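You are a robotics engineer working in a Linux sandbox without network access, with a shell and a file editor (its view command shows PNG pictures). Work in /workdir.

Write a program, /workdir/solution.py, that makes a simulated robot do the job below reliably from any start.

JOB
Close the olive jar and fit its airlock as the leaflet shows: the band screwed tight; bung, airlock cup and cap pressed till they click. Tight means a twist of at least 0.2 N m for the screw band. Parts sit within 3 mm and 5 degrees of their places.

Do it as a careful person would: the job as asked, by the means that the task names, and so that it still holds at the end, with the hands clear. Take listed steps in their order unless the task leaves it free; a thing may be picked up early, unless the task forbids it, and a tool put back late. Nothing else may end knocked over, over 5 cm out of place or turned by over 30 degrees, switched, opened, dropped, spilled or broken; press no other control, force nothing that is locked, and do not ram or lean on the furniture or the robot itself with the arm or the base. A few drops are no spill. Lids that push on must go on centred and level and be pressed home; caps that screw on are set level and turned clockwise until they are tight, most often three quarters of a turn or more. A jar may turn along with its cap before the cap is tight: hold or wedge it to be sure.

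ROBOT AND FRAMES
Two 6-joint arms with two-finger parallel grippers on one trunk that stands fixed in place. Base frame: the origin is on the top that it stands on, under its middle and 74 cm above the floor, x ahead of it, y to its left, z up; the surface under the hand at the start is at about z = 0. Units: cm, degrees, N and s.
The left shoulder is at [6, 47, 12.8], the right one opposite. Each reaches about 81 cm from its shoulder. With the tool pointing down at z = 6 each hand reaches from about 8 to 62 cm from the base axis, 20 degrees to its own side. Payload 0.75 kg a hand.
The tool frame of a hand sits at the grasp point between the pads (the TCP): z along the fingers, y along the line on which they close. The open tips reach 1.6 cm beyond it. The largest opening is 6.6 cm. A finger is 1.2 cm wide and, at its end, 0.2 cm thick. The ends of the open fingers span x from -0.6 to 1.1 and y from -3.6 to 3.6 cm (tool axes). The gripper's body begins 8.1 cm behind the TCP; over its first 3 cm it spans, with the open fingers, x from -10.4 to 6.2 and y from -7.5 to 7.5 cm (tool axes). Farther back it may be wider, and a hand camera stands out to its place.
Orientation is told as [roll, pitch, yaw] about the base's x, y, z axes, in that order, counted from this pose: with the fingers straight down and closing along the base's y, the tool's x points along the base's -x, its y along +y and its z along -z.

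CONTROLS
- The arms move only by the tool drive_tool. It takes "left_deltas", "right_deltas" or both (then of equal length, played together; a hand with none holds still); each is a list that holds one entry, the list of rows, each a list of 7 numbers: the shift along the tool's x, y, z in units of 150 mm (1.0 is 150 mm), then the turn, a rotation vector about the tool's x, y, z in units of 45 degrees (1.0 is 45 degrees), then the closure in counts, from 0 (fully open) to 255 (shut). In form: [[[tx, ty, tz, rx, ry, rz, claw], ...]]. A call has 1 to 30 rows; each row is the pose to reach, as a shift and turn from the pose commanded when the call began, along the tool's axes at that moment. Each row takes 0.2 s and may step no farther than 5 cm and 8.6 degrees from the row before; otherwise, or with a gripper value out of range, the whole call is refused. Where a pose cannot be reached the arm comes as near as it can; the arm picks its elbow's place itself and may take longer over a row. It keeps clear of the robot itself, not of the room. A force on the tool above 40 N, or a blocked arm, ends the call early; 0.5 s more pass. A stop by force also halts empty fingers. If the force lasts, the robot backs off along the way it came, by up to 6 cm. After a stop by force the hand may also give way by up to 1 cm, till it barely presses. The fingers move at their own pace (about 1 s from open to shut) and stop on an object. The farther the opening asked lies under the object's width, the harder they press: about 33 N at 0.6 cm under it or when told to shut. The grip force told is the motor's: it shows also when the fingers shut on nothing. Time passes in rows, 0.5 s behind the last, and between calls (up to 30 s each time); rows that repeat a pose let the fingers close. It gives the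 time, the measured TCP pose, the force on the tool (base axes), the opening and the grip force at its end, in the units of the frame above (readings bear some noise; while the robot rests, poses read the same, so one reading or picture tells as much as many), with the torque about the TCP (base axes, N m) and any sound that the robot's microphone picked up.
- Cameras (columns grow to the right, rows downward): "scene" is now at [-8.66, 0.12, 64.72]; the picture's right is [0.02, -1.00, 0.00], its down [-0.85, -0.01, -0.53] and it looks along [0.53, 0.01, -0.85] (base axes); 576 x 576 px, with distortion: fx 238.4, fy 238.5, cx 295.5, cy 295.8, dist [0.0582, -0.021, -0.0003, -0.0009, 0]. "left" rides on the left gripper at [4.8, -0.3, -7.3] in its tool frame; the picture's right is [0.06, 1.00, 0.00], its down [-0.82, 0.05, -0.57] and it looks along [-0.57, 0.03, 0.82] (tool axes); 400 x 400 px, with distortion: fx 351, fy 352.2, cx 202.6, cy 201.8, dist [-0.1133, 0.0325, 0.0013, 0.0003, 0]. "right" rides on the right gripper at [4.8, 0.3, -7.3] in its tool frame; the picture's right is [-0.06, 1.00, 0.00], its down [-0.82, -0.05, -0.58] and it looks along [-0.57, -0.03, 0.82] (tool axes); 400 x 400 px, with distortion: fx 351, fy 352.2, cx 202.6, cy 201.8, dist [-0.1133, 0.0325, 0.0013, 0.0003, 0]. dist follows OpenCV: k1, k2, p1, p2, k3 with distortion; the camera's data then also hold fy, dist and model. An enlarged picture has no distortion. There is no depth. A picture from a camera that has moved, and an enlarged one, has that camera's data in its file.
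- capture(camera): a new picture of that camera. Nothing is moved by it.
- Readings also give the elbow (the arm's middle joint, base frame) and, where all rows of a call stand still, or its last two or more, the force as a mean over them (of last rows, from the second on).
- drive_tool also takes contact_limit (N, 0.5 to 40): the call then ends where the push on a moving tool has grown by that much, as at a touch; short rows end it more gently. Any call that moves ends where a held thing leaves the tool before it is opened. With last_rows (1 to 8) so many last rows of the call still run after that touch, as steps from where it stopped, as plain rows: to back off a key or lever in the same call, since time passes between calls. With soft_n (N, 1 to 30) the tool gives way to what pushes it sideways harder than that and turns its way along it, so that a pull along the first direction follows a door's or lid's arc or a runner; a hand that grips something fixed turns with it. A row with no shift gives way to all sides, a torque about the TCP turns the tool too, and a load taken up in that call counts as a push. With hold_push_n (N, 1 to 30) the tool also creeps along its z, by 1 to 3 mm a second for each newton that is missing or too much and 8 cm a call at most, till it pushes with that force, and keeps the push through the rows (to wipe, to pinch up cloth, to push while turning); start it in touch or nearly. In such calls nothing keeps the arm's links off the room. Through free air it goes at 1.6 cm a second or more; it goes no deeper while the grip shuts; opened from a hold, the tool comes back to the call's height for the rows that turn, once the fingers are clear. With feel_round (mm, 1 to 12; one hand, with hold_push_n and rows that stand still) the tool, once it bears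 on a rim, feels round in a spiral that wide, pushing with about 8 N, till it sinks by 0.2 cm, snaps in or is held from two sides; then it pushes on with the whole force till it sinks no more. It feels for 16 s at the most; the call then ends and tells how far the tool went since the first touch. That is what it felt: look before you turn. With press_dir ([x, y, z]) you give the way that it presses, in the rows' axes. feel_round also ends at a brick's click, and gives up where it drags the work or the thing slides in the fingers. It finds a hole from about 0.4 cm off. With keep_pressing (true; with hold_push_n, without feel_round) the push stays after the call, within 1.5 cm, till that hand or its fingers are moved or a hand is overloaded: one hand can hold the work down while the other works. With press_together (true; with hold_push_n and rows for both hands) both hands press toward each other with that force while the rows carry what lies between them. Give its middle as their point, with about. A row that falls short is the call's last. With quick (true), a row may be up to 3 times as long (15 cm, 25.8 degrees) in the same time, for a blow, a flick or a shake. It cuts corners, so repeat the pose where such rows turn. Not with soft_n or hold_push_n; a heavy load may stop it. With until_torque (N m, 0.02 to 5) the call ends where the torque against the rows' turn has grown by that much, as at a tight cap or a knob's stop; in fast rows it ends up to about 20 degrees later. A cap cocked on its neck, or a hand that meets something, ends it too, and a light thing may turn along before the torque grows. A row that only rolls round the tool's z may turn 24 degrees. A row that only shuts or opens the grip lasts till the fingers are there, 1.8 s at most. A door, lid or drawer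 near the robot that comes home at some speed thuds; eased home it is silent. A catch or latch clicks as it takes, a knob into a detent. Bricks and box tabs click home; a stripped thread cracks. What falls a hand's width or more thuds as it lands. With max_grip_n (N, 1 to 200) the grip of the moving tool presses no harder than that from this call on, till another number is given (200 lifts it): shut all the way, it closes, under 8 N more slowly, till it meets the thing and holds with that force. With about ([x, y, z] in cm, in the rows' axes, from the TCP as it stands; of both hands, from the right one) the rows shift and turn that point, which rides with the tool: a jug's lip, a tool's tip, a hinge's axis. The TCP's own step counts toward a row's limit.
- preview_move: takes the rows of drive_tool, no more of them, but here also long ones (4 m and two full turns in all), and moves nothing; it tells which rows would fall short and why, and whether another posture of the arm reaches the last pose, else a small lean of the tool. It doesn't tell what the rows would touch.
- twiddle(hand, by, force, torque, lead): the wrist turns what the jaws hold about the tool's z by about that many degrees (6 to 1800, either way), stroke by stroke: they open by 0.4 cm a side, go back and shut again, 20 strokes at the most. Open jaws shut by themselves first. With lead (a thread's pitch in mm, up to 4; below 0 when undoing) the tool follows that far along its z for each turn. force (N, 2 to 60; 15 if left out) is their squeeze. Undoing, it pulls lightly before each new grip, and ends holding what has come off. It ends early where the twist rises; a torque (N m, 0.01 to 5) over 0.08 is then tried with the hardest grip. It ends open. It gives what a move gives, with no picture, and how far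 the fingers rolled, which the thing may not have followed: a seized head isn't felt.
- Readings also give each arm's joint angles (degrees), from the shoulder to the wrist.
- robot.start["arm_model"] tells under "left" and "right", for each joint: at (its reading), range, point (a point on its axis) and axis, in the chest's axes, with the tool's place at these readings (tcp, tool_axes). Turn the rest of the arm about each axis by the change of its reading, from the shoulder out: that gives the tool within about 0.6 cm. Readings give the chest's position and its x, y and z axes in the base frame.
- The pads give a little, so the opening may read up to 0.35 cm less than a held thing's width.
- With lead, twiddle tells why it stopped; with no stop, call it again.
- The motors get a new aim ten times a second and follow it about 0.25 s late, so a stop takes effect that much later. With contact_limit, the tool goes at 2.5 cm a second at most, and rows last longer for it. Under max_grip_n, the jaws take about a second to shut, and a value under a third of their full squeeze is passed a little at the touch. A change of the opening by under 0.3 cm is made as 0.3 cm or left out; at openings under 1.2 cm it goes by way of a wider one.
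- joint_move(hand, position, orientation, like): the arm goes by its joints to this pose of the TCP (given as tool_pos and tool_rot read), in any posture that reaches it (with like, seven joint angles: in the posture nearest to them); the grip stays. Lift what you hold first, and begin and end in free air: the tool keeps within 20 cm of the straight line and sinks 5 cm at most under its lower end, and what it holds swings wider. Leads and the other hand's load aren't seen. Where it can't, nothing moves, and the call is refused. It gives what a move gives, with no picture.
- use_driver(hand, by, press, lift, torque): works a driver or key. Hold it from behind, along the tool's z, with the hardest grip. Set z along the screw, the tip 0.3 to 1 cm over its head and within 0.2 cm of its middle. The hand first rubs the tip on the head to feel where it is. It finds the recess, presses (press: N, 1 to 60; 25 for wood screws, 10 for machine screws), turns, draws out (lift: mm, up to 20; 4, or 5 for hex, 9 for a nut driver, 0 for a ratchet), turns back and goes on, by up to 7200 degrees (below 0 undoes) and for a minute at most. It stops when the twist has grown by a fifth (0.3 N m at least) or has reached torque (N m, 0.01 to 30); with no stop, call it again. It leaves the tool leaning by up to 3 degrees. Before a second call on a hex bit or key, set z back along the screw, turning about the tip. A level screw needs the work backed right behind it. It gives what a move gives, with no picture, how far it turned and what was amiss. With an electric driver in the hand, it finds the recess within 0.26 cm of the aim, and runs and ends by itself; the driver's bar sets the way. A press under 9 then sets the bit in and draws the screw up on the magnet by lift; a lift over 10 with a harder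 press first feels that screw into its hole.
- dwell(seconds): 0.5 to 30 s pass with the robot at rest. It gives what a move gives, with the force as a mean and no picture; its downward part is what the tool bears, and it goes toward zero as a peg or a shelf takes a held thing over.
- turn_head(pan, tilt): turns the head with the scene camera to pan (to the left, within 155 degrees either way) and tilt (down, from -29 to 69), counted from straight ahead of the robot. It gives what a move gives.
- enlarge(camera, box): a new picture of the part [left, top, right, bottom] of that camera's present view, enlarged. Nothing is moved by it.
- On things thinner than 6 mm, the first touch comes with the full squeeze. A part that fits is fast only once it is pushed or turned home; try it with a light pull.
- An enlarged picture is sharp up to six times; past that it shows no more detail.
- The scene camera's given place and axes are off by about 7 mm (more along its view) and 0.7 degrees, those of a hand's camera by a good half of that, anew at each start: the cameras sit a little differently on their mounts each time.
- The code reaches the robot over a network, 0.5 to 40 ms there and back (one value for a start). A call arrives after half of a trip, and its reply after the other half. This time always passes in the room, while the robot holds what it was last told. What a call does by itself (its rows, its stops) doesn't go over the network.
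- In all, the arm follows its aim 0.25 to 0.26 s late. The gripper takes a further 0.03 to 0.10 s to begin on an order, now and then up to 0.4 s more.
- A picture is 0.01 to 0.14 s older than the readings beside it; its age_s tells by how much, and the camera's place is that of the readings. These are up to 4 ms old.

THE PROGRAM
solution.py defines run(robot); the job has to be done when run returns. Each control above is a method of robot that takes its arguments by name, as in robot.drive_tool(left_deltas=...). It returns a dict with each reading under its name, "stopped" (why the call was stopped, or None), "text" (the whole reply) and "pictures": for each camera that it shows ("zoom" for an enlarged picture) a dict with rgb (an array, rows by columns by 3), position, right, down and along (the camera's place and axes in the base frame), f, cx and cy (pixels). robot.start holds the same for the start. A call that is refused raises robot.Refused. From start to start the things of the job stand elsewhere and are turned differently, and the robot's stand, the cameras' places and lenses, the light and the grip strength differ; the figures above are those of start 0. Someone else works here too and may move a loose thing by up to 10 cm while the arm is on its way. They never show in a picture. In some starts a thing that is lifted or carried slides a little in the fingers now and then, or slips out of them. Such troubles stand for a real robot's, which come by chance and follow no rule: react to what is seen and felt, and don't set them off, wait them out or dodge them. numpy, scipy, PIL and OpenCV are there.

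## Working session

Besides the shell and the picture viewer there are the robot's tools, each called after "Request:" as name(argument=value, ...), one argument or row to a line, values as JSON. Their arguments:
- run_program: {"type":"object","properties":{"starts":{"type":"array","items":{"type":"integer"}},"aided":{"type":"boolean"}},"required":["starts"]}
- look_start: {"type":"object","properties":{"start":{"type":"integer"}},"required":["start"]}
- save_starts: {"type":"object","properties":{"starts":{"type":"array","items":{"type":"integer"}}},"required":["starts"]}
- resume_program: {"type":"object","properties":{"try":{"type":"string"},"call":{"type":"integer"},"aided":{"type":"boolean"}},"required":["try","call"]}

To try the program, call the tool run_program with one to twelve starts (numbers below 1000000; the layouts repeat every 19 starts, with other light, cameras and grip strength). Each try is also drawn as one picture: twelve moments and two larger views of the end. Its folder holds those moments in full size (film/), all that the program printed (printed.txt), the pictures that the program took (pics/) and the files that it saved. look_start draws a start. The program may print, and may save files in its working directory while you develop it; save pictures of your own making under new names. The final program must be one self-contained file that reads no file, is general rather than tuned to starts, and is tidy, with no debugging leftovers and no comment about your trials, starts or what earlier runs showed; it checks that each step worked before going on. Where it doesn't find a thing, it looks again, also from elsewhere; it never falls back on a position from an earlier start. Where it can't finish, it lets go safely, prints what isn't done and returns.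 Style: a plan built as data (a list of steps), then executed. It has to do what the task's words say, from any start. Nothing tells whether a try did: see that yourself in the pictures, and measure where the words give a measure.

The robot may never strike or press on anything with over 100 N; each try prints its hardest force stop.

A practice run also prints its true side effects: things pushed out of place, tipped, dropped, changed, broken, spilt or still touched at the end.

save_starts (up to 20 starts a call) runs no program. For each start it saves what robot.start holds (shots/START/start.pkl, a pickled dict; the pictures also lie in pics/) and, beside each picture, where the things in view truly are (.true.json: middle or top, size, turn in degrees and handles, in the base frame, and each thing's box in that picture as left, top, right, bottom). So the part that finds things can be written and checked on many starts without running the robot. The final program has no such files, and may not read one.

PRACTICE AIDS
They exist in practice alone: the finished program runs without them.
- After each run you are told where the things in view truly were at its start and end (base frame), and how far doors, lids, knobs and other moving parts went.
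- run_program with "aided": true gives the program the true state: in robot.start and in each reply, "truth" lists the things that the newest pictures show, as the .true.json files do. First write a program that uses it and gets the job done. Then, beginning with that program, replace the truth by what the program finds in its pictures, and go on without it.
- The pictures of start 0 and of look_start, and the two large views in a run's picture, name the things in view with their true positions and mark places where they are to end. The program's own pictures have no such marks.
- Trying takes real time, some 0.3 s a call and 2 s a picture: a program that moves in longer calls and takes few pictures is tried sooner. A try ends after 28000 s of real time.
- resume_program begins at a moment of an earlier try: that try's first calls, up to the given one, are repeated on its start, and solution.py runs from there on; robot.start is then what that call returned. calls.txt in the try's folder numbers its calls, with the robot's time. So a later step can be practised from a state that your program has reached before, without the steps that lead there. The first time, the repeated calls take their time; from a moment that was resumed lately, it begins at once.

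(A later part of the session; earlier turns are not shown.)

```bash
cd /workdir && ls && ls src dev && wc -l src/* dev/*.py && cat src/a_head.py src/b_parts.py
```

```text
__pycache__
dev
m1.png
m2.png
pics
runs
shots
solution.py
src
start0
dev:
dbg.py
e1.py
e2.py
e3.py
e4.py
e5.py
e6.py
e7.py
env.py
lib0.py
mk.sh
mont.py
prof.py
sh.py
t1.py
t10.py
t11.py
t12.py
t2.py
t3.py
t4.py
t5.py
t6.py
t7.py
t8.py
t9.py

src:
a_head.py
b_parts.py
c_vision.py
d_arm.py
e_room.py
g_plan.py
h_job.py
   61 src/a_head.py
   36 src/b_parts.py
  367 src/c_vision.py
  254 src/d_arm.py
   88 src/e_room.py
   39 src/g_plan.py
  180 src/h_job.py
   56 dev/dbg.py
   19 dev/e1.py
   25 dev/e2.py
   35 dev/e3.py
   35 dev/e4.py
   18 dev/e5.py
   35 dev/e6.py
   49 dev/e7.py
   28 dev/env.py
   72 dev/lib0.py
   10 dev/mont.py
   38 dev/prof.py
   11 dev/sh.py
   26 dev/t1.py
    8 dev/t10.py
    7 dev/t11.py
   15 dev/t12.py
    8 dev/t2.py
   26 dev/t3.py
   27 dev/t4.py
   13 dev/t5.py
   16 dev/t6.py
   10 dev/t7.py
   10 dev/t8.py
   22 dev/t9.py
 1644 total
"""Close the olive jar and fit its airlock, in the order of the leaflet.

Every part is a surface of revolution.  Its pose is found by fitting the edges of its model to a
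picture.  The hand's camera sees the held part and its seat at once, so the errors of the arm's
readings drop out of the alignment.  Units: cm, degrees, N.
"""
from dataclasses import dataclass, field, replace

import cv2
import numpy as np
from scipy.ndimage import map_coordinates
from scipy.spatial.transform import Rotation

UP = np.array([0.0, 0.0, 1.0])


# ---------------------------------------------------------------- geometry

def unit(v):
    v = np.asarray(v, float)
    return v / np.maximum(np.linalg.norm(v, axis=-1, keepdims=True), 1e-12)


def turn(vector):
    """Rotation matrix of a rotation vector in degrees."""
    return Rotation.from_rotvec(np.radians(vector)).as_matrix()


def turn_vector(matrix):
    return np.degrees(Rotation.from_matrix(matrix).as_rotvec())


def swing(a, b):
    """Smallest rotation vector that takes direction a to direction b."""
    normal = np.cross(a, b)
    return unit(normal) * np.degrees(np.arctan2(np.linalg.norm(normal), np.dot(a, b)))


def angle(a, b):
    return float(np.linalg.norm(swing(a, b)))


def heading(degrees):
    return np.array([np.cos(np.radians(degrees)), np.sin(np.radians(degrees)), 0.0])


def bearing(v):
    return float(np.degrees(np.arctan2(v[1], v[0])))


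def flat(v):
    return np.asarray(v, float) * (1, 1, 0)


def wrap(degrees):
    return (np.asarray(degrees) + 180.0) % 360.0 - 180.0


def ramp(x, low, high):
    return np.clip((x - low) / (high - low), 0.0, 1.0)


# ---------------------------------------------------------------- the parts

@dataclass(frozen=True)
class Shape:
    """A closed (radius, height) profile, counter-clockwise, and a tint.

    The tint is told in logs against the table: red over green, blue over green, least brightness.
    """
    profile: tuple
    tint: tuple

    @property
    def radius(self):
        return max(r for r, _ in self.profile)

    @property
    def height(self):
        return max(z for _, z in self.profile)


SHAPES = {
    "jar": Shape(((2.27, 16.49), (2.6, 16.49), (2.6, 16.5), (2.27, 16.5)), (-0.13, 0.33, -0.35)),
    "weight": Shape(((0, 0), (1.95, 0), (2.1, 0.15), (2.1, 0.9), (0.7, 0.9), (0.7, 1.7), (0.9, 1.86), (0.9, 2.5),
                     (0.75, 2.65), (0, 2.65)), (-0.42, 0.76, -1.6)),
    "seal": Shape(((1.88, 0), (2.08, 0), (2.18, 0.1), (2.18, 0.6), (2.6, 0.6), (2.6, 0.8), (1.88, 0.8)), (0.55, -0.55, -1.6)),
    "lid": Shape(((0.95, 0), (1.7, 0), (1.82, 0.12), (1.82, 0.6), (2.6, 0.6), (2.6, 0.78), (1.29, 0.78), (1.29, 2.2),
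                  (1.05, 2.2), (0.95, 2.1)), (-0.13, 0.28, -1.6)),
    "band": Shape(((2.72, 0), (3.0, 0), (3.0, 1.68), (2.88, 1.8), (2.2, 1.8), (2.2, 1.61), (2.72, 1.61)), (0.18, -0.8, -1.6)),
    "bung": Shape(((0.48, 0), (0.8, 0), (0.92, 0.2), (0.92, 1.2), (1.4, 1.2), (1.4, 2.5), (1.3, 2.6), (0.615, 2.6),
                   (0.48, 2.465)), (1.05, 0.0, -1.6)),
    "cup": Shape(((0, 0), (0.42, 0), (0.42, 1.8), (1.8, 1.8), (1.8, 7.0), (1.62, 7.0), (1.62, 2.0), (0, 2.0)), (-0.21, 0.35, -1.6)),
    "float": Shape(((0.945, 0), (1.1, 0), (1.1, 3.27), (0.97, 3.4), (0, 3.4), (0, 3.2), (0.945, 3.2)), (0.01, -0.98, -1.6)),
    "cap": Shape(((1.85, 0), (2.09, 0), (2.09, 1.13), (2.02, 1.2), (0, 1.2), (0, 1.0), (1.85, 1.0)), (-0.98, -0.45, -1.6)),
}
```

```bash
cd /workdir && cat src/c_vision.py
```

```text
# ---------------------------------------------------------------- vision

class View:
    """A picture with its camera; white is the table's log colour as this camera sees it."""

    def __init__(self, picture, white=(0.18, -0.38, 5.4)):
        self.rgb = np.asarray(picture["rgb"])
        self.eye = np.array(picture["position"], float)
        u, _, v = np.linalg.svd(np.column_stack([picture[k] for k in ("right", "down", "along")]))
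        self.axes = u @ v
        self.focal = np.array([picture["f"], picture.get("fy", picture["f"])], float)
        self.centre = np.array([picture["cx"], picture["cy"]], float)
        self.lens = np.array(picture.get("dist", np.zeros(5)), float)
        self.size = np.array(self.rgb.shape[1::-1])
        self.white = np.array(white)
        self.fingers = []

    def project(self, points):
        local = (np.asarray(points, float) - self.eye) @ self.axes
        xy = local[..., :2] / np.maximum(local[..., 2:], 0.1)
        x, y = xy[..., 0], xy[..., 1]
        k1, k2, p1, p2, _ = self.lens
        r2 = np.minimum(x * x + y * y, 3.0)
        gain = 1 + k1 * r2 + k2 * r2 * r2
        bent = np.stack([x * gain + 2 * p1 * x * y + p2 * (r2 + 2 * x * x),
                         y * gain + 2 * p2 * x * y + p1 * (r2 + 2 * y * y)], -1)
        return bent * self.focal + self.centre

    def rays(self, pixels):
        xy = (np.asarray(pixels, float).reshape(-1, 1, 2) - self.centre) / self.focal
        xy = cv2.undistortPoints(xy, np.eye(3), self.lens).reshape(-1, 2)
        return unit(np.column_stack([xy, np.ones(len(xy))]) @ self.axes.T)

    def on_level(self, pixels, height):
        rays = self.rays(pixels)
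        return self.eye + rays * ((height - self.eye[2]) / np.minimum(rays[:, 2:], -1e-3))

    def scale(self, point):
        """Pixels to the cm at a point."""
        return self.focal[0] / max((point - self.eye) @ self.axes[:, 2], 0.1)

    def inside(self, pixels, margin=0.0):
        return np.all((pixels >= margin) & (pixels <= self.size - 1 - margin), axis=-1)

    def logs(self, blur):
        return np.log(cv2.GaussianBlur(self.rgb.astype(np.float32), (0, 0), blur) + 6.0)

    def likeness(self, logs, tint):
        """How much each pixel looks like a tint (None: like the black fingers), from 0 to 1."""
        if tint is None:
            return 1.0 - ramp(logs.max(-1), 4.45, 5.0)
        chroma = logs[..., ::2] - logs[..., 1:2] - self.white[:2]
        strength, way = np.hypot(*tint[:2]), unit(tint[:2])
        along, across = chroma @ way / strength, chroma @ (way[1], -way[0])
        width = 0.06 + 0.2 * strength * np.maximum(along, 1.0)
        return (ramp(along, 0.25, 0.6) * (1 - ramp(along, 2.0, 2.6)) * np.exp(-(across / width) ** 4 / 2)
                * ramp(logs.max(-1) - self.white[2], tint[2] - 0.4, tint[2]))

    def behind_fingers(self, points):
        hidden = np.zeros(len(points), bool)
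        for normal, offset, outline in self.fingers:
            pixels = self.project(points)
            covered = [cv2.pointPolygonTest(outline, (float(u), float(v)), True) > -4 for u, v in pixels]
            hidden |= np.array(covered, bool) & (points @ normal > offset)
        return hidden


@dataclass
class Edges:
    """Samples along a model's visible edges; side tells on which side of the picture's normal a tint lies."""
    points: np.ndarray
    tangents: np.ndarray
    tints: list
    side: np.ndarray

    def keep(self, mask):
        return Edges(self.points[mask], self.tangents[mask], self.tints, self.side[:, mask])

    def in_picture(self, view):
        pixels = view.project(self.points)
        along = unit(view.project(self.points + 0.01 * self.tangents) - pixels)
        return pixels, np.column_stack([along[:, 1], -along[:, 0]])


@dataclass
class Body:
    """Parts stacked on one axis, as (name, height of its foot), and where they stand."""
    parts: tuple
    pos: np.ndarray
    axis: np.ndarray = field(default_factory=UP.copy)
    support: float = 0.0

    def at(self, height):
        return self.pos + height * self.axis

    @property
    def span(self):
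        heights = [z + foot for name, foot in self.parts for _, z in SHAPES[name].profile]
        return min(heights), max(heights)

    @property
    def middle(self):
        return self.at(np.mean(self.span))

    @property
    def radius(self):
        return max(SHAPES[name].radius for name, _ in self.parts)

    def rest_axis(self):
        """The nearest axis with which it can rest on a level top."""
        return UP * np.sign(self.axis[2]) if abs(self.axis[2]) > 0.7 else unit(flat(self.axis))

    def frame(self):
        return turn(swing(UP, self.axis)) if self.axis[2] > -0.999 else np.diag([1.0, -1.0, -1.0])

    def moved(self, shift=0.0, rotation=np.eye(3), about=None):
        about = self.middle if about is None else about
        return replace(self, pos=about + rotation @ (self.pos - about) + shift, axis=rotation @ self.axis)

    def hull(self):
        ring = np.array([heading(a) for a in range(0, 360, 30)]) @ self.frame().T * self.radius
        return np.vstack([ring + self.at(z) for z in self.span])

    def faces(self):
        """Rows of r, z, dr, dz and the part's number, one for each cone or ring of the surface."""
        rows = []
        for number, (name, foot) in enumerate(self.parts):
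            corners = np.array(SHAPES[name].profile, float) + (0, foot)
            steps = np.roll(corners, -1, 0) - corners
            rows += [(*c, *s, number) for c, s in zip(corners, steps) if c[0] + abs(s[0]) > 0]
        return np.array(rows)

    def cast(self, eye, rays):
        """Distance to the first hit of each ray, and the number of the part hit (-1: none)."""
        frame = self.frame()
        o, d = (eye - self.pos) @ frame, rays @ frame
        r, z, dr, dz, number = self.faces().T
        dx, dy, dh = d[:, :1], d[:, 1:2], d[:, 2:]
        level = np.abs(dz) < 1e-6
        slope = dr / np.where(level, 1.0, dz)
        r0, r1 = r + slope * (o[2] - z), slope * dh
        a, b, c = dx * dx + dy * dy - r1 * r1, o[0] * dx + o[1] * dy - r0 * r1, o[0] ** 2 + o[1] ** 2 - r0 * r0
        with np.errstate(all="ignore"):
            root = np.sqrt(b * b - a * c)
            t = np.where(level, (z - o[2]) / dh, np.array([(-b - root) / a, (-b + root) / a]))
            share = np.where(level, (np.hypot(o[0] + t * dx, o[1] + t * dy) - r) / dr, (o[2] + t * dh - z) / dz)
            t = np.where((share >= 0) & (share <= 1) & (t > 0), t, np.inf).min(0)
        nearest = t.min(1)
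        return nearest, np.where(np.isfinite(nearest), number[t.argmin(1)], -1)

    def edges(self, view, others=(), margin=3):
        """Creases and contours that the view shows."""
        frame, scale = self.frame(), view.scale(self.middle)
        eye = (view.eye - self.pos) @ frame
        pitch = max(0.05 * self.radius, 1.5 / scale)
        points, tangents = [], []
        faces = self.faces()
        for r, z, dr, dz, _ in faces:
            if r > 0:
                a = np.linspace(0, 2 * np.pi, int(2 * np.pi * r / pitch) + 6, endpoint=False)
                points.append(np.column_stack([r * np.cos(a), r * np.sin(a), np.full(len(a), z)]))
                tangents.append(np.column_stack([-np.sin(a), np.cos(a), 0 * a]))
            cosine = (r + dr / dz * (eye[2] - z)) / max(np.hypot(*eye[:2]), 1e-6) if abs(dz) > 1e-6 else 2.0
            count = int(np.hypot(dr, dz) / pitch)
            if abs(cosine) < 1 and count:
                share = (np.arange(count)[:, None] + 0.5) / count
                for sign in (1, -1):
                    out = heading(bearing(eye) + sign * np.degrees(np.arccos(cosine)))
                    points.append((r + share * dr) * out + (z + share * dz) * UP)
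                    tangents.append(np.tile(unit(dr * out + dz * UP), (count, 1)))
        points, tangents = np.vstack(points) @ frame.T + self.pos, np.vstack(tangents) @ frame.T
        distance = np.linalg.norm(points - view.eye, axis=1)
        across = unit(np.cross(tangents, points - view.eye)) * 0.004
        seen = np.maximum(*(self.cast(view.eye, unit(points + s * across - view.eye))[0] for s in (1, -1)))
        keep = (seen > distance - 0.05) & view.inside(view.project(points), margin)
        points, tangents, across, distance = points[keep], tangents[keep], across[keep] * 15, distance[keep]
        keep = ~view.behind_fingers(points)
        for other in others:
            for s in (1, -1):
                keep &= other.cast(view.eye, unit(points + s * across - view.eye))[0] > distance
        edges = Edges(points[keep], tangents[keep], [SHAPES[name].tint for name, _ in self.parts],
                      np.zeros((len(self.parts), keep.sum())))
        if keep.any():
            pixels, normals = edges.in_picture(view)
            for s in (1, -1):
                hit = self.cast(view.eye, view.rays(pixels + s * normals * 0.05 * scale))[1]
                edges.side += s * (hit == np.arange(len(self.parts))[:, None])
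        return edges


@dataclass
class Fingers:
    """The outline of the two open finger ends, as a model to be fitted like a body."""
    pos: np.ndarray
    axes: np.ndarray
    opening: float
    support: float = 0.0
    radius: float = 1.5

    @property
    def middle(self):
        return self.pos + FINGER_TIP * self.axes[:, 2]

    def moved(self, shift=0.0, rotation=np.eye(3)):
        return replace(self, pos=self.middle + rotation @ (self.pos - self.middle) + shift, axes=rotation @ self.axes)

    def corner(self, side, x, outer, back):
        """A point on a finger's long edge, so far back from the tip."""
        y = self.opening / 2 + outer * (0.2 + 0.27 * back)
        return self.pos + self.axes @ (x * (0.5 + 0.21 * back), side * y, FINGER_TIP - back)

    def edges(self, view, others=(), margin=3):
        points, tangents = [], []
        for side in (1, -1):
            chain = [self.corner(side, *c) for c in ((1, 1, 2), (1, 1, 0), (1, 0, 0), (-1, 0, 0), (-1, 0, 2.5))]
            for a, b in zip(chain, chain[1:]):
                count = int(np.linalg.norm(b - a) / 0.06)
                points.append(a + (b - a) * (np.arange(count)[:, None] + 0.5) / count)
                tangents.append(np.tile(side * unit(b - a), (count, 1)))
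        edges = Edges(np.vstack(points), np.vstack(tangents), [None], np.ones((1, sum(map(len, points)))))
        return edges.keep(view.inside(view.project(edges.points), margin))

    def shadows(self, view):
        """For each finger: the half space behind its inner face, and its outline in the view."""
        result = []
        for side in (1, -1):
            corners = [self.corner(side, x, outer, back) for x in (1, -1) for outer in (0, 1) for back in (0, 5)]
            normal = side * self.axes[:, 1]
            outline = cv2.convexHull(view.project(np.array(corners)).astype(np.float32))
            result.append((normal, self.pos @ normal + self.opening / 2 - 0.1, outline))
        return result


FINGER_TIP = 1.6


def search(view, model, reach, depth, others=()):
    """Slide the model across the view and along its ray to where tints and edges agree best."""
    scale = view.scale(model.middle)
    edges = model.edges(view, margin=-reach * scale)
    if len(edges.points) < 10:
        return model
    shrink = min(1.0, 22.0 / (scale * min(model.radius, 2.0)))
    logs = cv2.resize(view.logs(0.5 / shrink), None, fx=shrink, fy=shrink, interpolation=cv2.INTER_LINEAR)
    free = np.ones(logs.shape[:2], np.uint8)
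    for other in others:
        rays = view.rays((np.argwhere(free < 2)[:, ::-1] + 0.5) / shrink - 0.5)
        free &= (other.cast(view.eye, rays)[1] < 0).reshape(free.shape)
    free = cv2.erode(free, np.ones((5, 5), np.uint8), borderValue=0)
    span = int(reach * scale * shrink) + 2
    pad = 2 * span + 2

    def window(image, pixel):
        u, v = np.clip(np.round(pixel).astype(int) + pad - span, 0, np.array(image.shape[::-1]) - 2 * span - 1)
        return image[v:v + 2 * span + 1, u:u + 2 * span + 1]

    gx, gy = (cv2.Sobel(logs, cv2.CV_32F, *order, scale=1.0) for order in ((1, 0), (0, 1)))
    slopes = [np.pad(free * (np.tanh(np.linalg.norm(gx * np.cos(a) + gy * np.sin(a), axis=2))
                             - 0.7 * np.tanh(np.linalg.norm(gy * np.cos(a) - gx * np.sin(a), axis=2))), pad)
              for a in np.arange(8) * np.pi / 8]
    tints = [np.pad(view.likeness(logs, tint), pad) for tint in edges.tints]
    free = np.pad(free, pad)
    ray = model.middle - view.eye
    offsets = np.hypot(*np.mgrid[-span:span + 1, -span:span + 1]) / span
    best, found = -np.inf, model
    count = int(depth / np.linalg.norm(ray) / 0.03) + 1
    for farther in np.linspace(-depth, depth, 2 * count + 1):
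        pixels, normals = replace(edges, points=edges.points + farther * unit(ray)).in_picture(view)
        pixels = (pixels + 0.5) * shrink - 0.5
        way = np.round(np.arctan2(normals[:, 1], normals[:, 0]) / np.pi * 8).astype(int) % 8
        score, seen = np.zeros((2, *offsets.shape))
        for i, pixel in enumerate(pixels):
            score += 0.6 * window(slopes[way[i]], pixel)
            seen += window(free, pixel)
            for tint, side in zip(tints, edges.side[:, i]):
                if side:
                    step = 1.5 * side * normals[i]
                    score += (window(tint, pixel + step) - window(tint, pixel - step)) * window(free, pixel)
        score = score / (0.75 * seen + 0.25 * len(pixels)) - 0.04 * (offsets ** 2 + (farther / depth) ** 2)
        v, u = np.unravel_index(score.argmax(), score.shape)
        if score[v, u] > best:
            best = score[v, u]
            pixel = view.project(model.middle) + np.array([u - span, v - span]) / shrink
            found = model.moved(view.eye + view.rays(pixel)[0] * (np.linalg.norm(ray) + farther) - model.middle)
    return found


def nearest_edges(view, logs, edges, width):
    """For each sample: the offset along its normal to the best edge, and how far to trust it."""
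    pixels, normals = edges.in_picture(view)
    steps = np.arange(-2 * width - 2.5, 2 * width + 2.6, 0.5)
    grid = pixels[:, None] + steps[:, None] * normals[:, None]
    strip = np.stack([map_coordinates(logs[..., c], (grid[..., 1], grid[..., 0]), order=1, mode="nearest")
                      for c in range(3)], -1)
    contrast = np.linalg.norm(strip[:, 4:] - strip[:, :-4], axis=2)
    slope = np.linalg.norm(np.exp(strip[:, 4:]) - np.exp(strip[:, :-4]), axis=2)
    strength = contrast / (contrast + 0.15)
    for tint, side in zip(edges.tints, edges.side):
        like = view.likeness(strip, tint)
        like = np.pad(like, ((0, 0), (4, 4)), mode="edge")
        strength += 0.7 * np.maximum(side[:, None] * (like[:, 12:] - like[:, :-12]), 0) * ramp(contrast, 0.03, 0.1)
    peak = np.zeros_like(slope, bool)
    peak[:, 1:-1] = (slope[:, 1:-1] >= slope[:, :-2]) & (slope[:, 1:-1] > slope[:, 2:])
    steps = steps[2:-2]
    merit = peak * strength * np.exp(-0.5 * (steps / width) ** 2)
    rows, best = np.arange(len(pixels)), np.clip(merit.argmax(1), 1, len(steps) - 2)
    before, here, after = (slope[rows, best + k] for k in (-1, 0, 1))
    offset = steps[best] + np.clip(0.25 * (before - after) / np.minimum(before - 2 * here + after, -1e-9), -0.5, 0.5)
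    return offset, np.minimum(strength[rows, best], 1.0) * peak[rows, best] * ramp(contrast[rows, best], 0.03, 0.08)


def refine(view, model, lean, others=(), spread=1.0):
    """Fit the model's place, and its axis within about lean degrees, to the picture's edges."""
    fine = np.clip(view.scale(model.middle) / 45.0, 0.7, 1.6)
    coarse = max(view.scale(model.middle) * min(model.radius, 2.0) / 14.0, 1.5 * fine)
    prior = np.diag(np.r_[[spread ** -2] * 3, [max(lean, 1e-3) ** -2] * 3])
    total, logs = np.zeros(6), view.logs(0.8 * fine)
    for width in np.r_[np.geomspace(coarse, 1.2 * fine, 7), [1.2 * fine] * 2]:
        edges = model.edges(view, others)
        if len(edges.points) < 10:
            return replace(model, support=0.0)
        offset, trust = nearest_edges(view, logs, edges, width)
        pixels, normals = edges.in_picture(view)
        pull = np.column_stack([((view.project(edges.points + 0.01 * e) - pixels) * normals).sum(1) / 0.01
                                for e in np.eye(3)])
        jacobian = np.column_stack([pull, np.radians(np.cross(edges.points - model.middle, pull))])
        step = np.zeros(6)
        for _ in range(5):
            weight = trust / (1 + ((offset - jacobian @ step) / (0.6 * width)) ** 2) / (2 * fine) ** 2
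            step = np.linalg.solve(jacobian.T * weight @ jacobian + prior, jacobian.T * weight @ offset - prior @ total)
        total += step
        model = model.moved(step[:3], turn(step[3:]))
    outline = np.abs(edges.side).max(0) > 0
    hits = ramp(trust, 0.2, 0.6) * (np.abs(offset) < 1.5 * fine)
    whole = np.abs(model.edges(view, margin=-1000).side).max(0).sum()
    return replace(model, support=float(hits[outline].sum() / max(outline.sum(), 0.25 * whole, 1)))


def fit(view, model, reach, depth, lean, others=()):
    return refine(view, search(view, model, reach, depth, others), lean, others, min(depth / 2, 1.0))


def fill(view, body, others=()):
    """How much of the top part's visible face has its tint."""
    corners = np.clip(view.project(body.hull()), 0, view.size - 1)
    pixels = np.stack(np.meshgrid(*np.linspace(corners.min(0), corners.max(0), 40).T), -1).reshape(-1, 2)
    rays = view.rays(pixels)
    distance, number = body.cast(view.eye, rays)
    seen = number == len(body.parts) - 1
    for other in others:
        seen &= other.cast(view.eye, rays)[0] > distance
    seen[seen] = ~view.behind_fingers(view.eye + rays[seen] * distance[seen, None])
    u, v = np.round(pixels[seen]).astype(int).T
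    return float(view.likeness(view.logs(1.5)[v, u], SHAPES[body.parts[-1][0]].tint).sum() / max(seen.sum(), 10))


def table_white(view):
    """Log colour of the wooden top, which fills most of the bright part of the view."""
    logs = view.logs(1.5)[::4, ::4].reshape(-1, 3)
    grid = np.stack(np.meshgrid(*(np.arange(0, n, 4) for n in view.size)), -1).reshape(-1, 2)
    spots = view.on_level(grid, 0.0)
    top = (spots[:, 0] > 0) & (spots[:, 0] < 55) & (np.abs(spots[:, 1]) < 50) & (logs[:, 0] > 4.6)
    colour = np.column_stack([logs[:, ::2] - logs[:, 1:2], logs[:, 0]])
    top &= colour[:, 1] < -0.2
    return np.median(colour[top], axis=0) if top.sum() > 200 else view.white
```

```bash
cd /workdir && cat src/d_arm.py
```

```text
# ---------------------------------------------------------------- the arms

TOOL_DOWN = np.diag([-1.0, 1.0, -1.0])
UPPER_ARM, FOREARM, HAND_LENGTH, WRIST_REACH = np.array([6.0, 0.0, 30.0]), 30.0, 20.0, 60.3
JOINT_LOW = np.array([-173.0, -102.0, 20.0, -173.0, 5.0, -173.0])
JOINT_HIGH = np.array([173.0, 68.0, 172.0, 173.0, 124.0, 173.0])
JOINT_SLACK = np.array([1.1, 2.8, 1.7, 1.5, 1.5, 1.5])
JOINT_STIFFNESS = np.array([43.0, 265.0, 227.0, 10.0, 37.0, 10.0])
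FULL_OPENING = 6.6


class Trouble(Exception):
    """Something did not go as it should."""


def tool_axes(azimuth, tilt):
    """Fingers down, leaning by tilt towards the azimuth; they close across it, the camera trails."""
    return turn((0, 0, azimuth)) @ turn((0, -tilt, 0)) @ TOOL_DOWN


def frame_round(pixels, size, least):
    """A square box inside the picture that holds the pixels."""
    low, high = np.clip(pixels.min(0), 0, size), np.clip(pixels.max(0), 0, size)
    side = int(np.clip((high - low).max(), least, size.min()))
    corner = np.clip((low + high - side) / 2, 0, size - side).astype(int)
    return [int(v) for v in (*corner, *(corner + side))]


class Arm:
    """Kinematics of one arm; lean is how the tool truly stands against its reading, in the arm's plane."""

    def __init__(self, side, shoulder):
        self.side, self.shoulder = side, np.array(shoulder, float)
        self.sense = -1.0 if side == "left" else 1.0
        self.lean = np.zeros(3)

    def plane(self, pos):
        return turn((0, 0, bearing(pos - self.shoulder)))

    def lean_at(self, pos):
        return turn(self.plane(pos) @ self.lean)

    def chain(self, q):
        """Elbow, wrist, TCP, tool axes and the six joint axes."""
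        waist = turn((0, 0, self.sense * q[0]))
        elbow = self.shoulder + waist @ turn((0, q[1], 0)) @ UPPER_ARM
        forearm = waist @ turn((0, q[1] + q[2], 0)) @ turn((0, 0, self.sense * q[3]))
        wrist = elbow + FOREARM * forearm[:, 2]
        axes = forearm @ turn((0, q[4], 0)) @ turn((0, 0, self.sense * q[5]))
        hinges = [self.sense * UP, waist[:, 1], waist[:, 1], self.sense * forearm[:, 2], forearm[:, 1],
                  self.sense * axes[:, 2]]
        tcp = wrist + HAND_LENGTH * axes[:, 2]
        return elbow, wrist, tcp, self.lean_at(tcp) @ axes, np.array(hinges)

    def forward(self, q):
        return self.chain(q)[2:4]

    def jacobian(self, q):
        """Shift (cm) and turn (degrees) of the TCP for a degree of each joint."""
        elbow, wrist, tcp, _, hinges = self.chain(q)
        pivots = np.array([self.shoulder, self.shoulder, elbow, wrist, wrist, wrist])
        return np.column_stack([np.radians(np.cross(hinges, tcp - pivots)), hinges]).T

    def inverse(self, pos, axes, spare=0.0):
        """Joint angles with the elbow up, or None unless the pose is in reach with so many cm to spare."""
        axes = self.lean_at(pos).T @ axes
        reach = pos - HAND_LENGTH * axes[:, 2] - self.shoulder
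        upper, distance = np.linalg.norm(UPPER_ARM), np.linalg.norm(reach)
        if not 5.0 < distance < WRIST_REACH - spare:
            return None
        crook = angle(UP, UPPER_ARM)
        bend = np.degrees(np.arccos((distance ** 2 - upper ** 2 - FOREARM ** 2) / (2 * upper * FOREARM)))
        lift = np.degrees(np.arccos((distance ** 2 + upper ** 2 - FOREARM ** 2) / (2 * upper * distance)))
        q = [self.sense * bearing(reach), angle(UP, reach) - lift - crook, bend + crook]
        rest = (turn((0, 0, bearing(reach))) @ turn((0, q[1] + q[2], 0))).T @ axes
        q += [self.sense * bearing(rest[:, 2]), angle(UP, rest[:, 2]), self.sense * bearing(rest[2] * (-1, 1, 0))]
        q = np.array(q)
        return q if np.all((q >= JOINT_LOW + 3 * spare) & (q <= JOINT_HIGH - 3 * spare)) else None

    def reaching(self, pos, axes, spare=2.0):
        """The pose with the tool tilted outwards or inwards as little as the arm needs to get there."""
        for tilt in sorted(range(-30, 64, 3), key=abs):
            tilted = turn(-tilt * self.plane(pos)[:, 1]) @ axes
            if self.inverse(pos, tilted, spare) is not None:
                return pos, tilted
        return pos, axes


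def line(start, goal, step):
    """Poses along the straight way between two poses."""
    shift, rotation = goal[0] - start[0], turn_vector(goal[1] @ start[1].T)
    count = int(max(np.linalg.norm(shift) / step, np.linalg.norm(rotation) / min(7.0, 5 * step))) + 1
    return [(start[0] + shift * k / count, turn(rotation * k / count) @ start[1]) for k in range(1, count + 1)]


class Hand(Arm):
    """One arm with its gripper and camera; load is what it holds, in the tool's frame."""

    def __init__(self, link, side):
        start = link.robot.start
        super().__init__(side, np.add(start["arm_model"][side]["point"][1], start["chest position"]))
        self.link, self.claw, self.load = link, 0.0, None
        self.strain = np.zeros(6)
        self.camera = View(start["pictures"][side])
        self.camera.eye = (self.camera.eye - self.pos) @ self.axes
        self.camera.axes = self.axes.T @ self.camera.axes
        self.mount = np.zeros(3)

    def reading(self, name):
        return self.link.state[f"{self.side}_{name}"]

    @property
    def pos(self):
        return np.array(self.reading("tool_pos"), float)

    @property
    def read_axes(self):
        return Rotation.from_euler("xyz", self.reading("tool_rot"), degrees=True).as_matrix() @ TOOL_DOWN

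    @property
    def axes(self):
        return self.lean_at(self.pos) @ self.read_axes

    @property
    def pose(self):
        return self.pos, self.axes

    @property
    def joints(self):
        return np.delete(np.array(self.reading("joint angles"), float), 2)

    @property
    def opening(self):
        return float(self.reading("grip_width"))

    @property
    def held(self):
        return self.load and self.load.moved(self.pos, self.axes, np.zeros(3))

    @held.setter
    def held(self, body):
        self.load = body and body.moved(-self.pos, self.axes.T, self.pos)

    # -- moving

    def play(self, poses, **options):
        """Run through poses, told against the present reading; gives the last reply."""
        poses = [(self.pos, self.read_axes)] + [(pos, self.lean_at(pos).T @ axes) for pos, axes in poses]
        for first in range(0, len(poses) - 1, 30):
            pos, axes = poses[first]
            rows = [[*(axes.T @ (p - pos) / 15.0), *(turn_vector(axes.T @ a) / 45.0), self.claw]
                    for p, a in poses[first + 1:first + 31]]
            reply = self.link.call("drive_tool", **{self.side + "_deltas": [np.array(rows).tolist()]}, **options)
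            if reply["stopped"]:
                self.strain[:] = 0.0
                if not {"contact_limit", "until_torque"} & set(options):
                    raise Trouble(f"the {self.side} arm {reply['stopped']}")
                break
        return reply

    def shift(self, shift, step=1.5, **options):
        return self.play(line(self.pose, (self.pos + shift, self.axes), step), **options)

    def stroke(self, pos, axes):
        """Come down on a pose with every joint sliding the same way each time, so that friction repeats."""
        q = self.inverse(pos, axes)
        jacobian = self.jacobian(self.joints if q is None else q)
        way = np.where(np.linalg.lstsq(jacobian, np.r_[-UP, 0, 0, 0], rcond=1e-3)[0] < -0.5, -1.0, 1.0)
        way[1] = 1.0
        way[3] = -1.0 if jacobian[:3, 0] @ jacobian[:3, 3] > 0 else 1.0
        back = -jacobian @ (way * JOINT_SLACK)
        high = (pos + flat(back[:3]) + max(back[2], 2.0) * UP, turn(back[3:]) @ axes)
        self.play(line(self.pose, high, 2.5) + [high] + line(high, (pos, axes), 0.8))

    def settle(self, pos, axes, within):
        """Stroke until the reading is that near to the pose, sideways."""
        for _ in range(6):
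            self.stroke(pos, axes)
            if np.linalg.norm(flat(pos - self.pos)) < within and abs(pos[2] - self.pos[2]) < 0.5:
                break
            within *= 1.15

    def bear_down(self, depth, force=0.0):
        """Go straight down, then wind up the soft joints just so that they push straight down with a force."""
        goal = (self.pos - depth * UP, self.axes)
        q = self.inverse(*goal)
        q = self.joints if q is None else q
        torque = np.degrees(self.jacobian(q)[2]) / 100.0 * -force
        aim = q + np.degrees(torque / JOINT_STIFFNESS)
        reply = self.play(line(self.pose, goal, 0.35) + line(goal, self.forward(aim), 0.5))
        self.strain += aim - self.joints
        return reply

    def ease(self):
        """Take back what the command has gone beyond the touch."""
        pos, axes = self.forward(self.joints - self.strain)
        self.strain[:] = 0.0
        self.play(line(self.pose, (pos + 0.3 * UP, axes), 0.8))

    def grip(self, opening, force=200.0):
        self.claw = float(np.clip(255.0 * (1 - opening / FULL_OPENING), 0, 255))
        self.play([self.pose] * 2, max_grip_n=force)

    # -- looking

    def fingers(self):
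        return Fingers(self.pos, self.axes, self.opening)

    def view(self, points=None):
        """A picture from the hand, enlarged round the given points."""
        box = None
        if points is not None:
            box = frame_round(self.camera.project((points - self.pos) @ self.axes - self.mount), self.camera.size, 100)
        view = View(self.link.picture(self.side, box), self.camera.white)
        lean = self.lean_at(self.pos)
        view.eye = self.pos + lean @ (view.eye - self.pos) + self.axes @ self.mount
        view.axes = lean @ view.axes
        view.fingers = self.fingers().shadows(view)
        return view

    def calibrate(self):
        """Learn the camera's colour cast from the table, and its true place from the open fingers."""
        view = self.view()
        self.camera.white = view.white = table_white(view)
        found = fit(view, self.fingers(), 1.8, 2.5, 0.5)
        if found.support > 0.6:
            self.mount -= (found.pos - self.pos) @ self.axes

    def level(self, body):
        """Learn the tool's lean from a body that is known to stand or lie level; gives the body set right."""
        true_axis = body.rest_axis()
        correction = swing(body.axis, true_axis)
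        self.lean += correction @ self.plane(self.pos)
        return body.moved(0.0, turn(correction), self.pos)


class Link:
    """The robot, with its latest readings."""

    def __init__(self, robot):
        self.robot, self.state = robot, dict(robot.start)
        self.hands = [Hand(self, side) for side in ("left", "right")]

    def call(self, name, **arguments):
        reply = getattr(self.robot, name)(**arguments)
        self.state.update(reply)
        return reply

    def picture(self, camera, box=None):
        if box is None:
            return self.call("capture", camera=camera)["pictures"][camera]
        return self.call("enlarge", camera=camera, box=box)["pictures"]["zoom"]
```

```bash
cd /workdir && cat src/e_room.py src/g_plan.py
```

```text
# ---------------------------------------------------------------- the room

def block(*spans):
    """Points that fill a box."""
    lines = [np.linspace(low, high, int((high - low) / 3.0) + 2) for low, high in spans]
    return np.stack(np.meshgrid(*lines), -1).reshape(-1, 3)


GRIPPER_BODY = np.vstack([block((-3.5, 3.5), (-7.5, 7.5), (-13.5, -8.1)), block((-10.4, -4), (-2.5, 2.5), (-13, -8.1)),
                          block((3, 6.4), (-1.6, 1.6), (-11, -6.5)), block((-3, 3), (-3.5, 3.5), (-23, -15))])
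SAFE = 2.2


class Room:
    """What stands on the table; obstacles are upright columns, as rows of x, y, radius and top."""

    def __init__(self, hands):
        self.things, self.fixtures, self.stack_top = {}, np.zeros((0, 4)), 16.5
        self.robot = np.array([(0, 0, 6, 3), (0, 0, 2.8, 70)]
                              + [(*hand.shoulder[:2], *size) for hand in hands for size in ((10, 2), (5.5, 18))])

    def columns(self, without=None):
        rows = []
        for name, body in self.things.items():
            if name == without:
                continue
            if name == "jar":
                rows += [(*body.pos[:2], *size) for size in ((5.75, 12.5), (4.6, 14.2), (3.0, self.stack_top))]
            else:
                low, high = body.span
                top = high - low if abs(body.axis[2]) > 0.7 else 2 * body.radius
                rows += [(*body.at(z)[:2], body.radius, top) for z in (low + 0.5, (low + high) / 2, high - 0.5)]
        return np.vstack([self.robot, self.fixtures, np.reshape(rows, (-1, 4))])

    def gaps(self, points, without=None):
        """The distance from each point to the nearest obstacle."""
        columns = self.columns(without)
        aside = np.linalg.norm(points[:, None, :2] - columns[:, :2], axis=2) - columns[:, 2]
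        above = points[:, 2:] - columns[:, 3]
        return np.where((aside > 0) & (above > 0), np.hypot(aside, above), np.maximum(aside, above)).min(1)

    def clearance(self, hand, pose, opening=FULL_OPENING, target=None, load=None):
        """How freely the arm stands at a pose, SAFE being just enough; the fingers may touch the target."""
        q = hand.inverse(*pose)
        if q is None:
            return -np.inf
        elbow, wrist = hand.chain(q)[:2]
        body = pose[0] + GRIPPER_BODY @ pose[1].T
        fingers = Fingers(*pose, opening)
        ends = [fingers.corner(side, x, 1, back) for side in (1, -1) for x in (1, -1) for back in (0, 1.5, 3, 5, 7)]
        if load is not None:
            ends += list(pose[0] + load.hull() @ pose[1].T)
        return min(self.gaps(body).min(), 2 * body[:, 2].min() - 0.6, self.gaps(np.array(ends), target).min() + 1.5,
                   self.gaps(np.linspace(elbow, wrist, 8)).min() - 3.5)

    def route(self, hand, goal):
        """A free way for the hand: up, over by its joints, and down."""
        def freedom(poses):
            return min(self.clearance(hand, pose, hand.opening, load=hand.load) for pose in poses)

        best, most = None, -np.inf
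        for level in (10.0, 16.0, 22.0, 27.0, 32.0, 37.0):
            ends = [hand.reaching(pos + max(level - pos[2], 0.0) * UP, axes) for pos, axes in (hand.pose, goal)]
            first, last = (hand.inverse(*end) for end in ends)
            if first is None or last is None:
                continue
            steps = int(np.abs(last - first).max() / 1.5) + 2
            over = [ends[0]] + thinned([hand.forward(q) for q in np.linspace(first, last, steps)]) + [ends[1]]
            up, down = line(hand.pose, ends[0], 3.0), line(ends[1], goal, 3.0)
            free = min(freedom(over) - 3.5, freedom(up[len(up) > 1:] + down))
            if free > most:
                best, most = up + over + down, free
            if most > SAFE:
                break
        if most < 0.0:
            raise Trouble(f"there is no free way for the {hand.side} arm")
        return best


def thinned(poses):
    """As few of the poses as the robot's longest step allows."""
    kept = [poses[0]]
    for pose, following in zip(poses[1:], poses[2:]):
        if np.linalg.norm(following[0] - kept[-1][0]) > 4.2 or np.linalg.norm(turn_vector(following[1] @ kept[-1][1].T)) > 8:
            kept.append(pose)
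    return kept[1:] + poses[-1:]


# ---------------------------------------------------------------- the plan

@dataclass(frozen=True)
class Part:
    """How a part is held and where it belongs."""
    seat: float                 # height of its foot above the jar's when it is home
    entry: float                # the same where it first meets what lies below
    sits_on: tuple              # what the camera aims by
    pinch: float                # where the pads take it, above its foot
    width: float                # how wide it is there
    force: float                # the grip
    push: float = 0.0           # the push with which it is set in
    proud: float = 0.3          # how high it may still stand when it is let go
    aside: float = 0.0          # the pinch's distance from its axis
    bite: float = 0.4           # how far the finger tips pass the pinch
    pitches: tuple = (15, 20, 25, 30, 10, 5, 0)     # angles between its axis and the tool, the best first

    def pose(self, body, axes, clear=0.0):
        """The TCP's pose for holding the body, raised by clear."""
        pinch = body.at(self.pinch) + self.aside * axes[:, 1]
        return pinch - (FINGER_TIP - self.bite) * axes[:, 2] + clear * UP, axes


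PARTS = {
    "weight": Part(13.08, 16.5, ("jar",), 1.9, 1.8, 15.0, proud=0.6, pitches=(5, 10, 15, 0)),
    "seal": Part(15.9, 16.5, ("jar",), 0.75, 0.7, 8.0, push=6.0, proud=0.5, aside=2.24),
    "lid": Part(16.1, 16.7, ("seal",), 1.65, 2.58, 20.0, push=6.0),
    "band": Part(15.27, 16.9, ("seal", "lid"), 0.85, 6.0, 20.0, proud=1.2),
    "bung": Part(17.1, 18.3, ("lid", "band"), 1.9, 2.8, 6.0, push=6.0, proud=1.0),
    "cup": Part(17.9, 19.7, ("band", "bung"), 3.2, 3.6, 12.0, push=4.0, proud=1.2, bite=0.8, pitches=(55, 60)),
    "float": Part(19.9, 24.9, ("bung", "cup"), 3.1, 2.2, 8.0),
    "cap": Part(23.9, 24.9, ("bung", "cup"), 0.8, 4.18, 8.0, push=4.0, proud=0.8),
}

PLAN = [("put", "weight"), ("put", "seal"), ("put", "lid"), ("put", "band"), ("screw", "band"),
        ("put", "bung"), ("press", "bung"), ("put", "cup"), ("press", "cup"), ("put", "float"),
        ("put", "cap"), ("press", "cap")]
```

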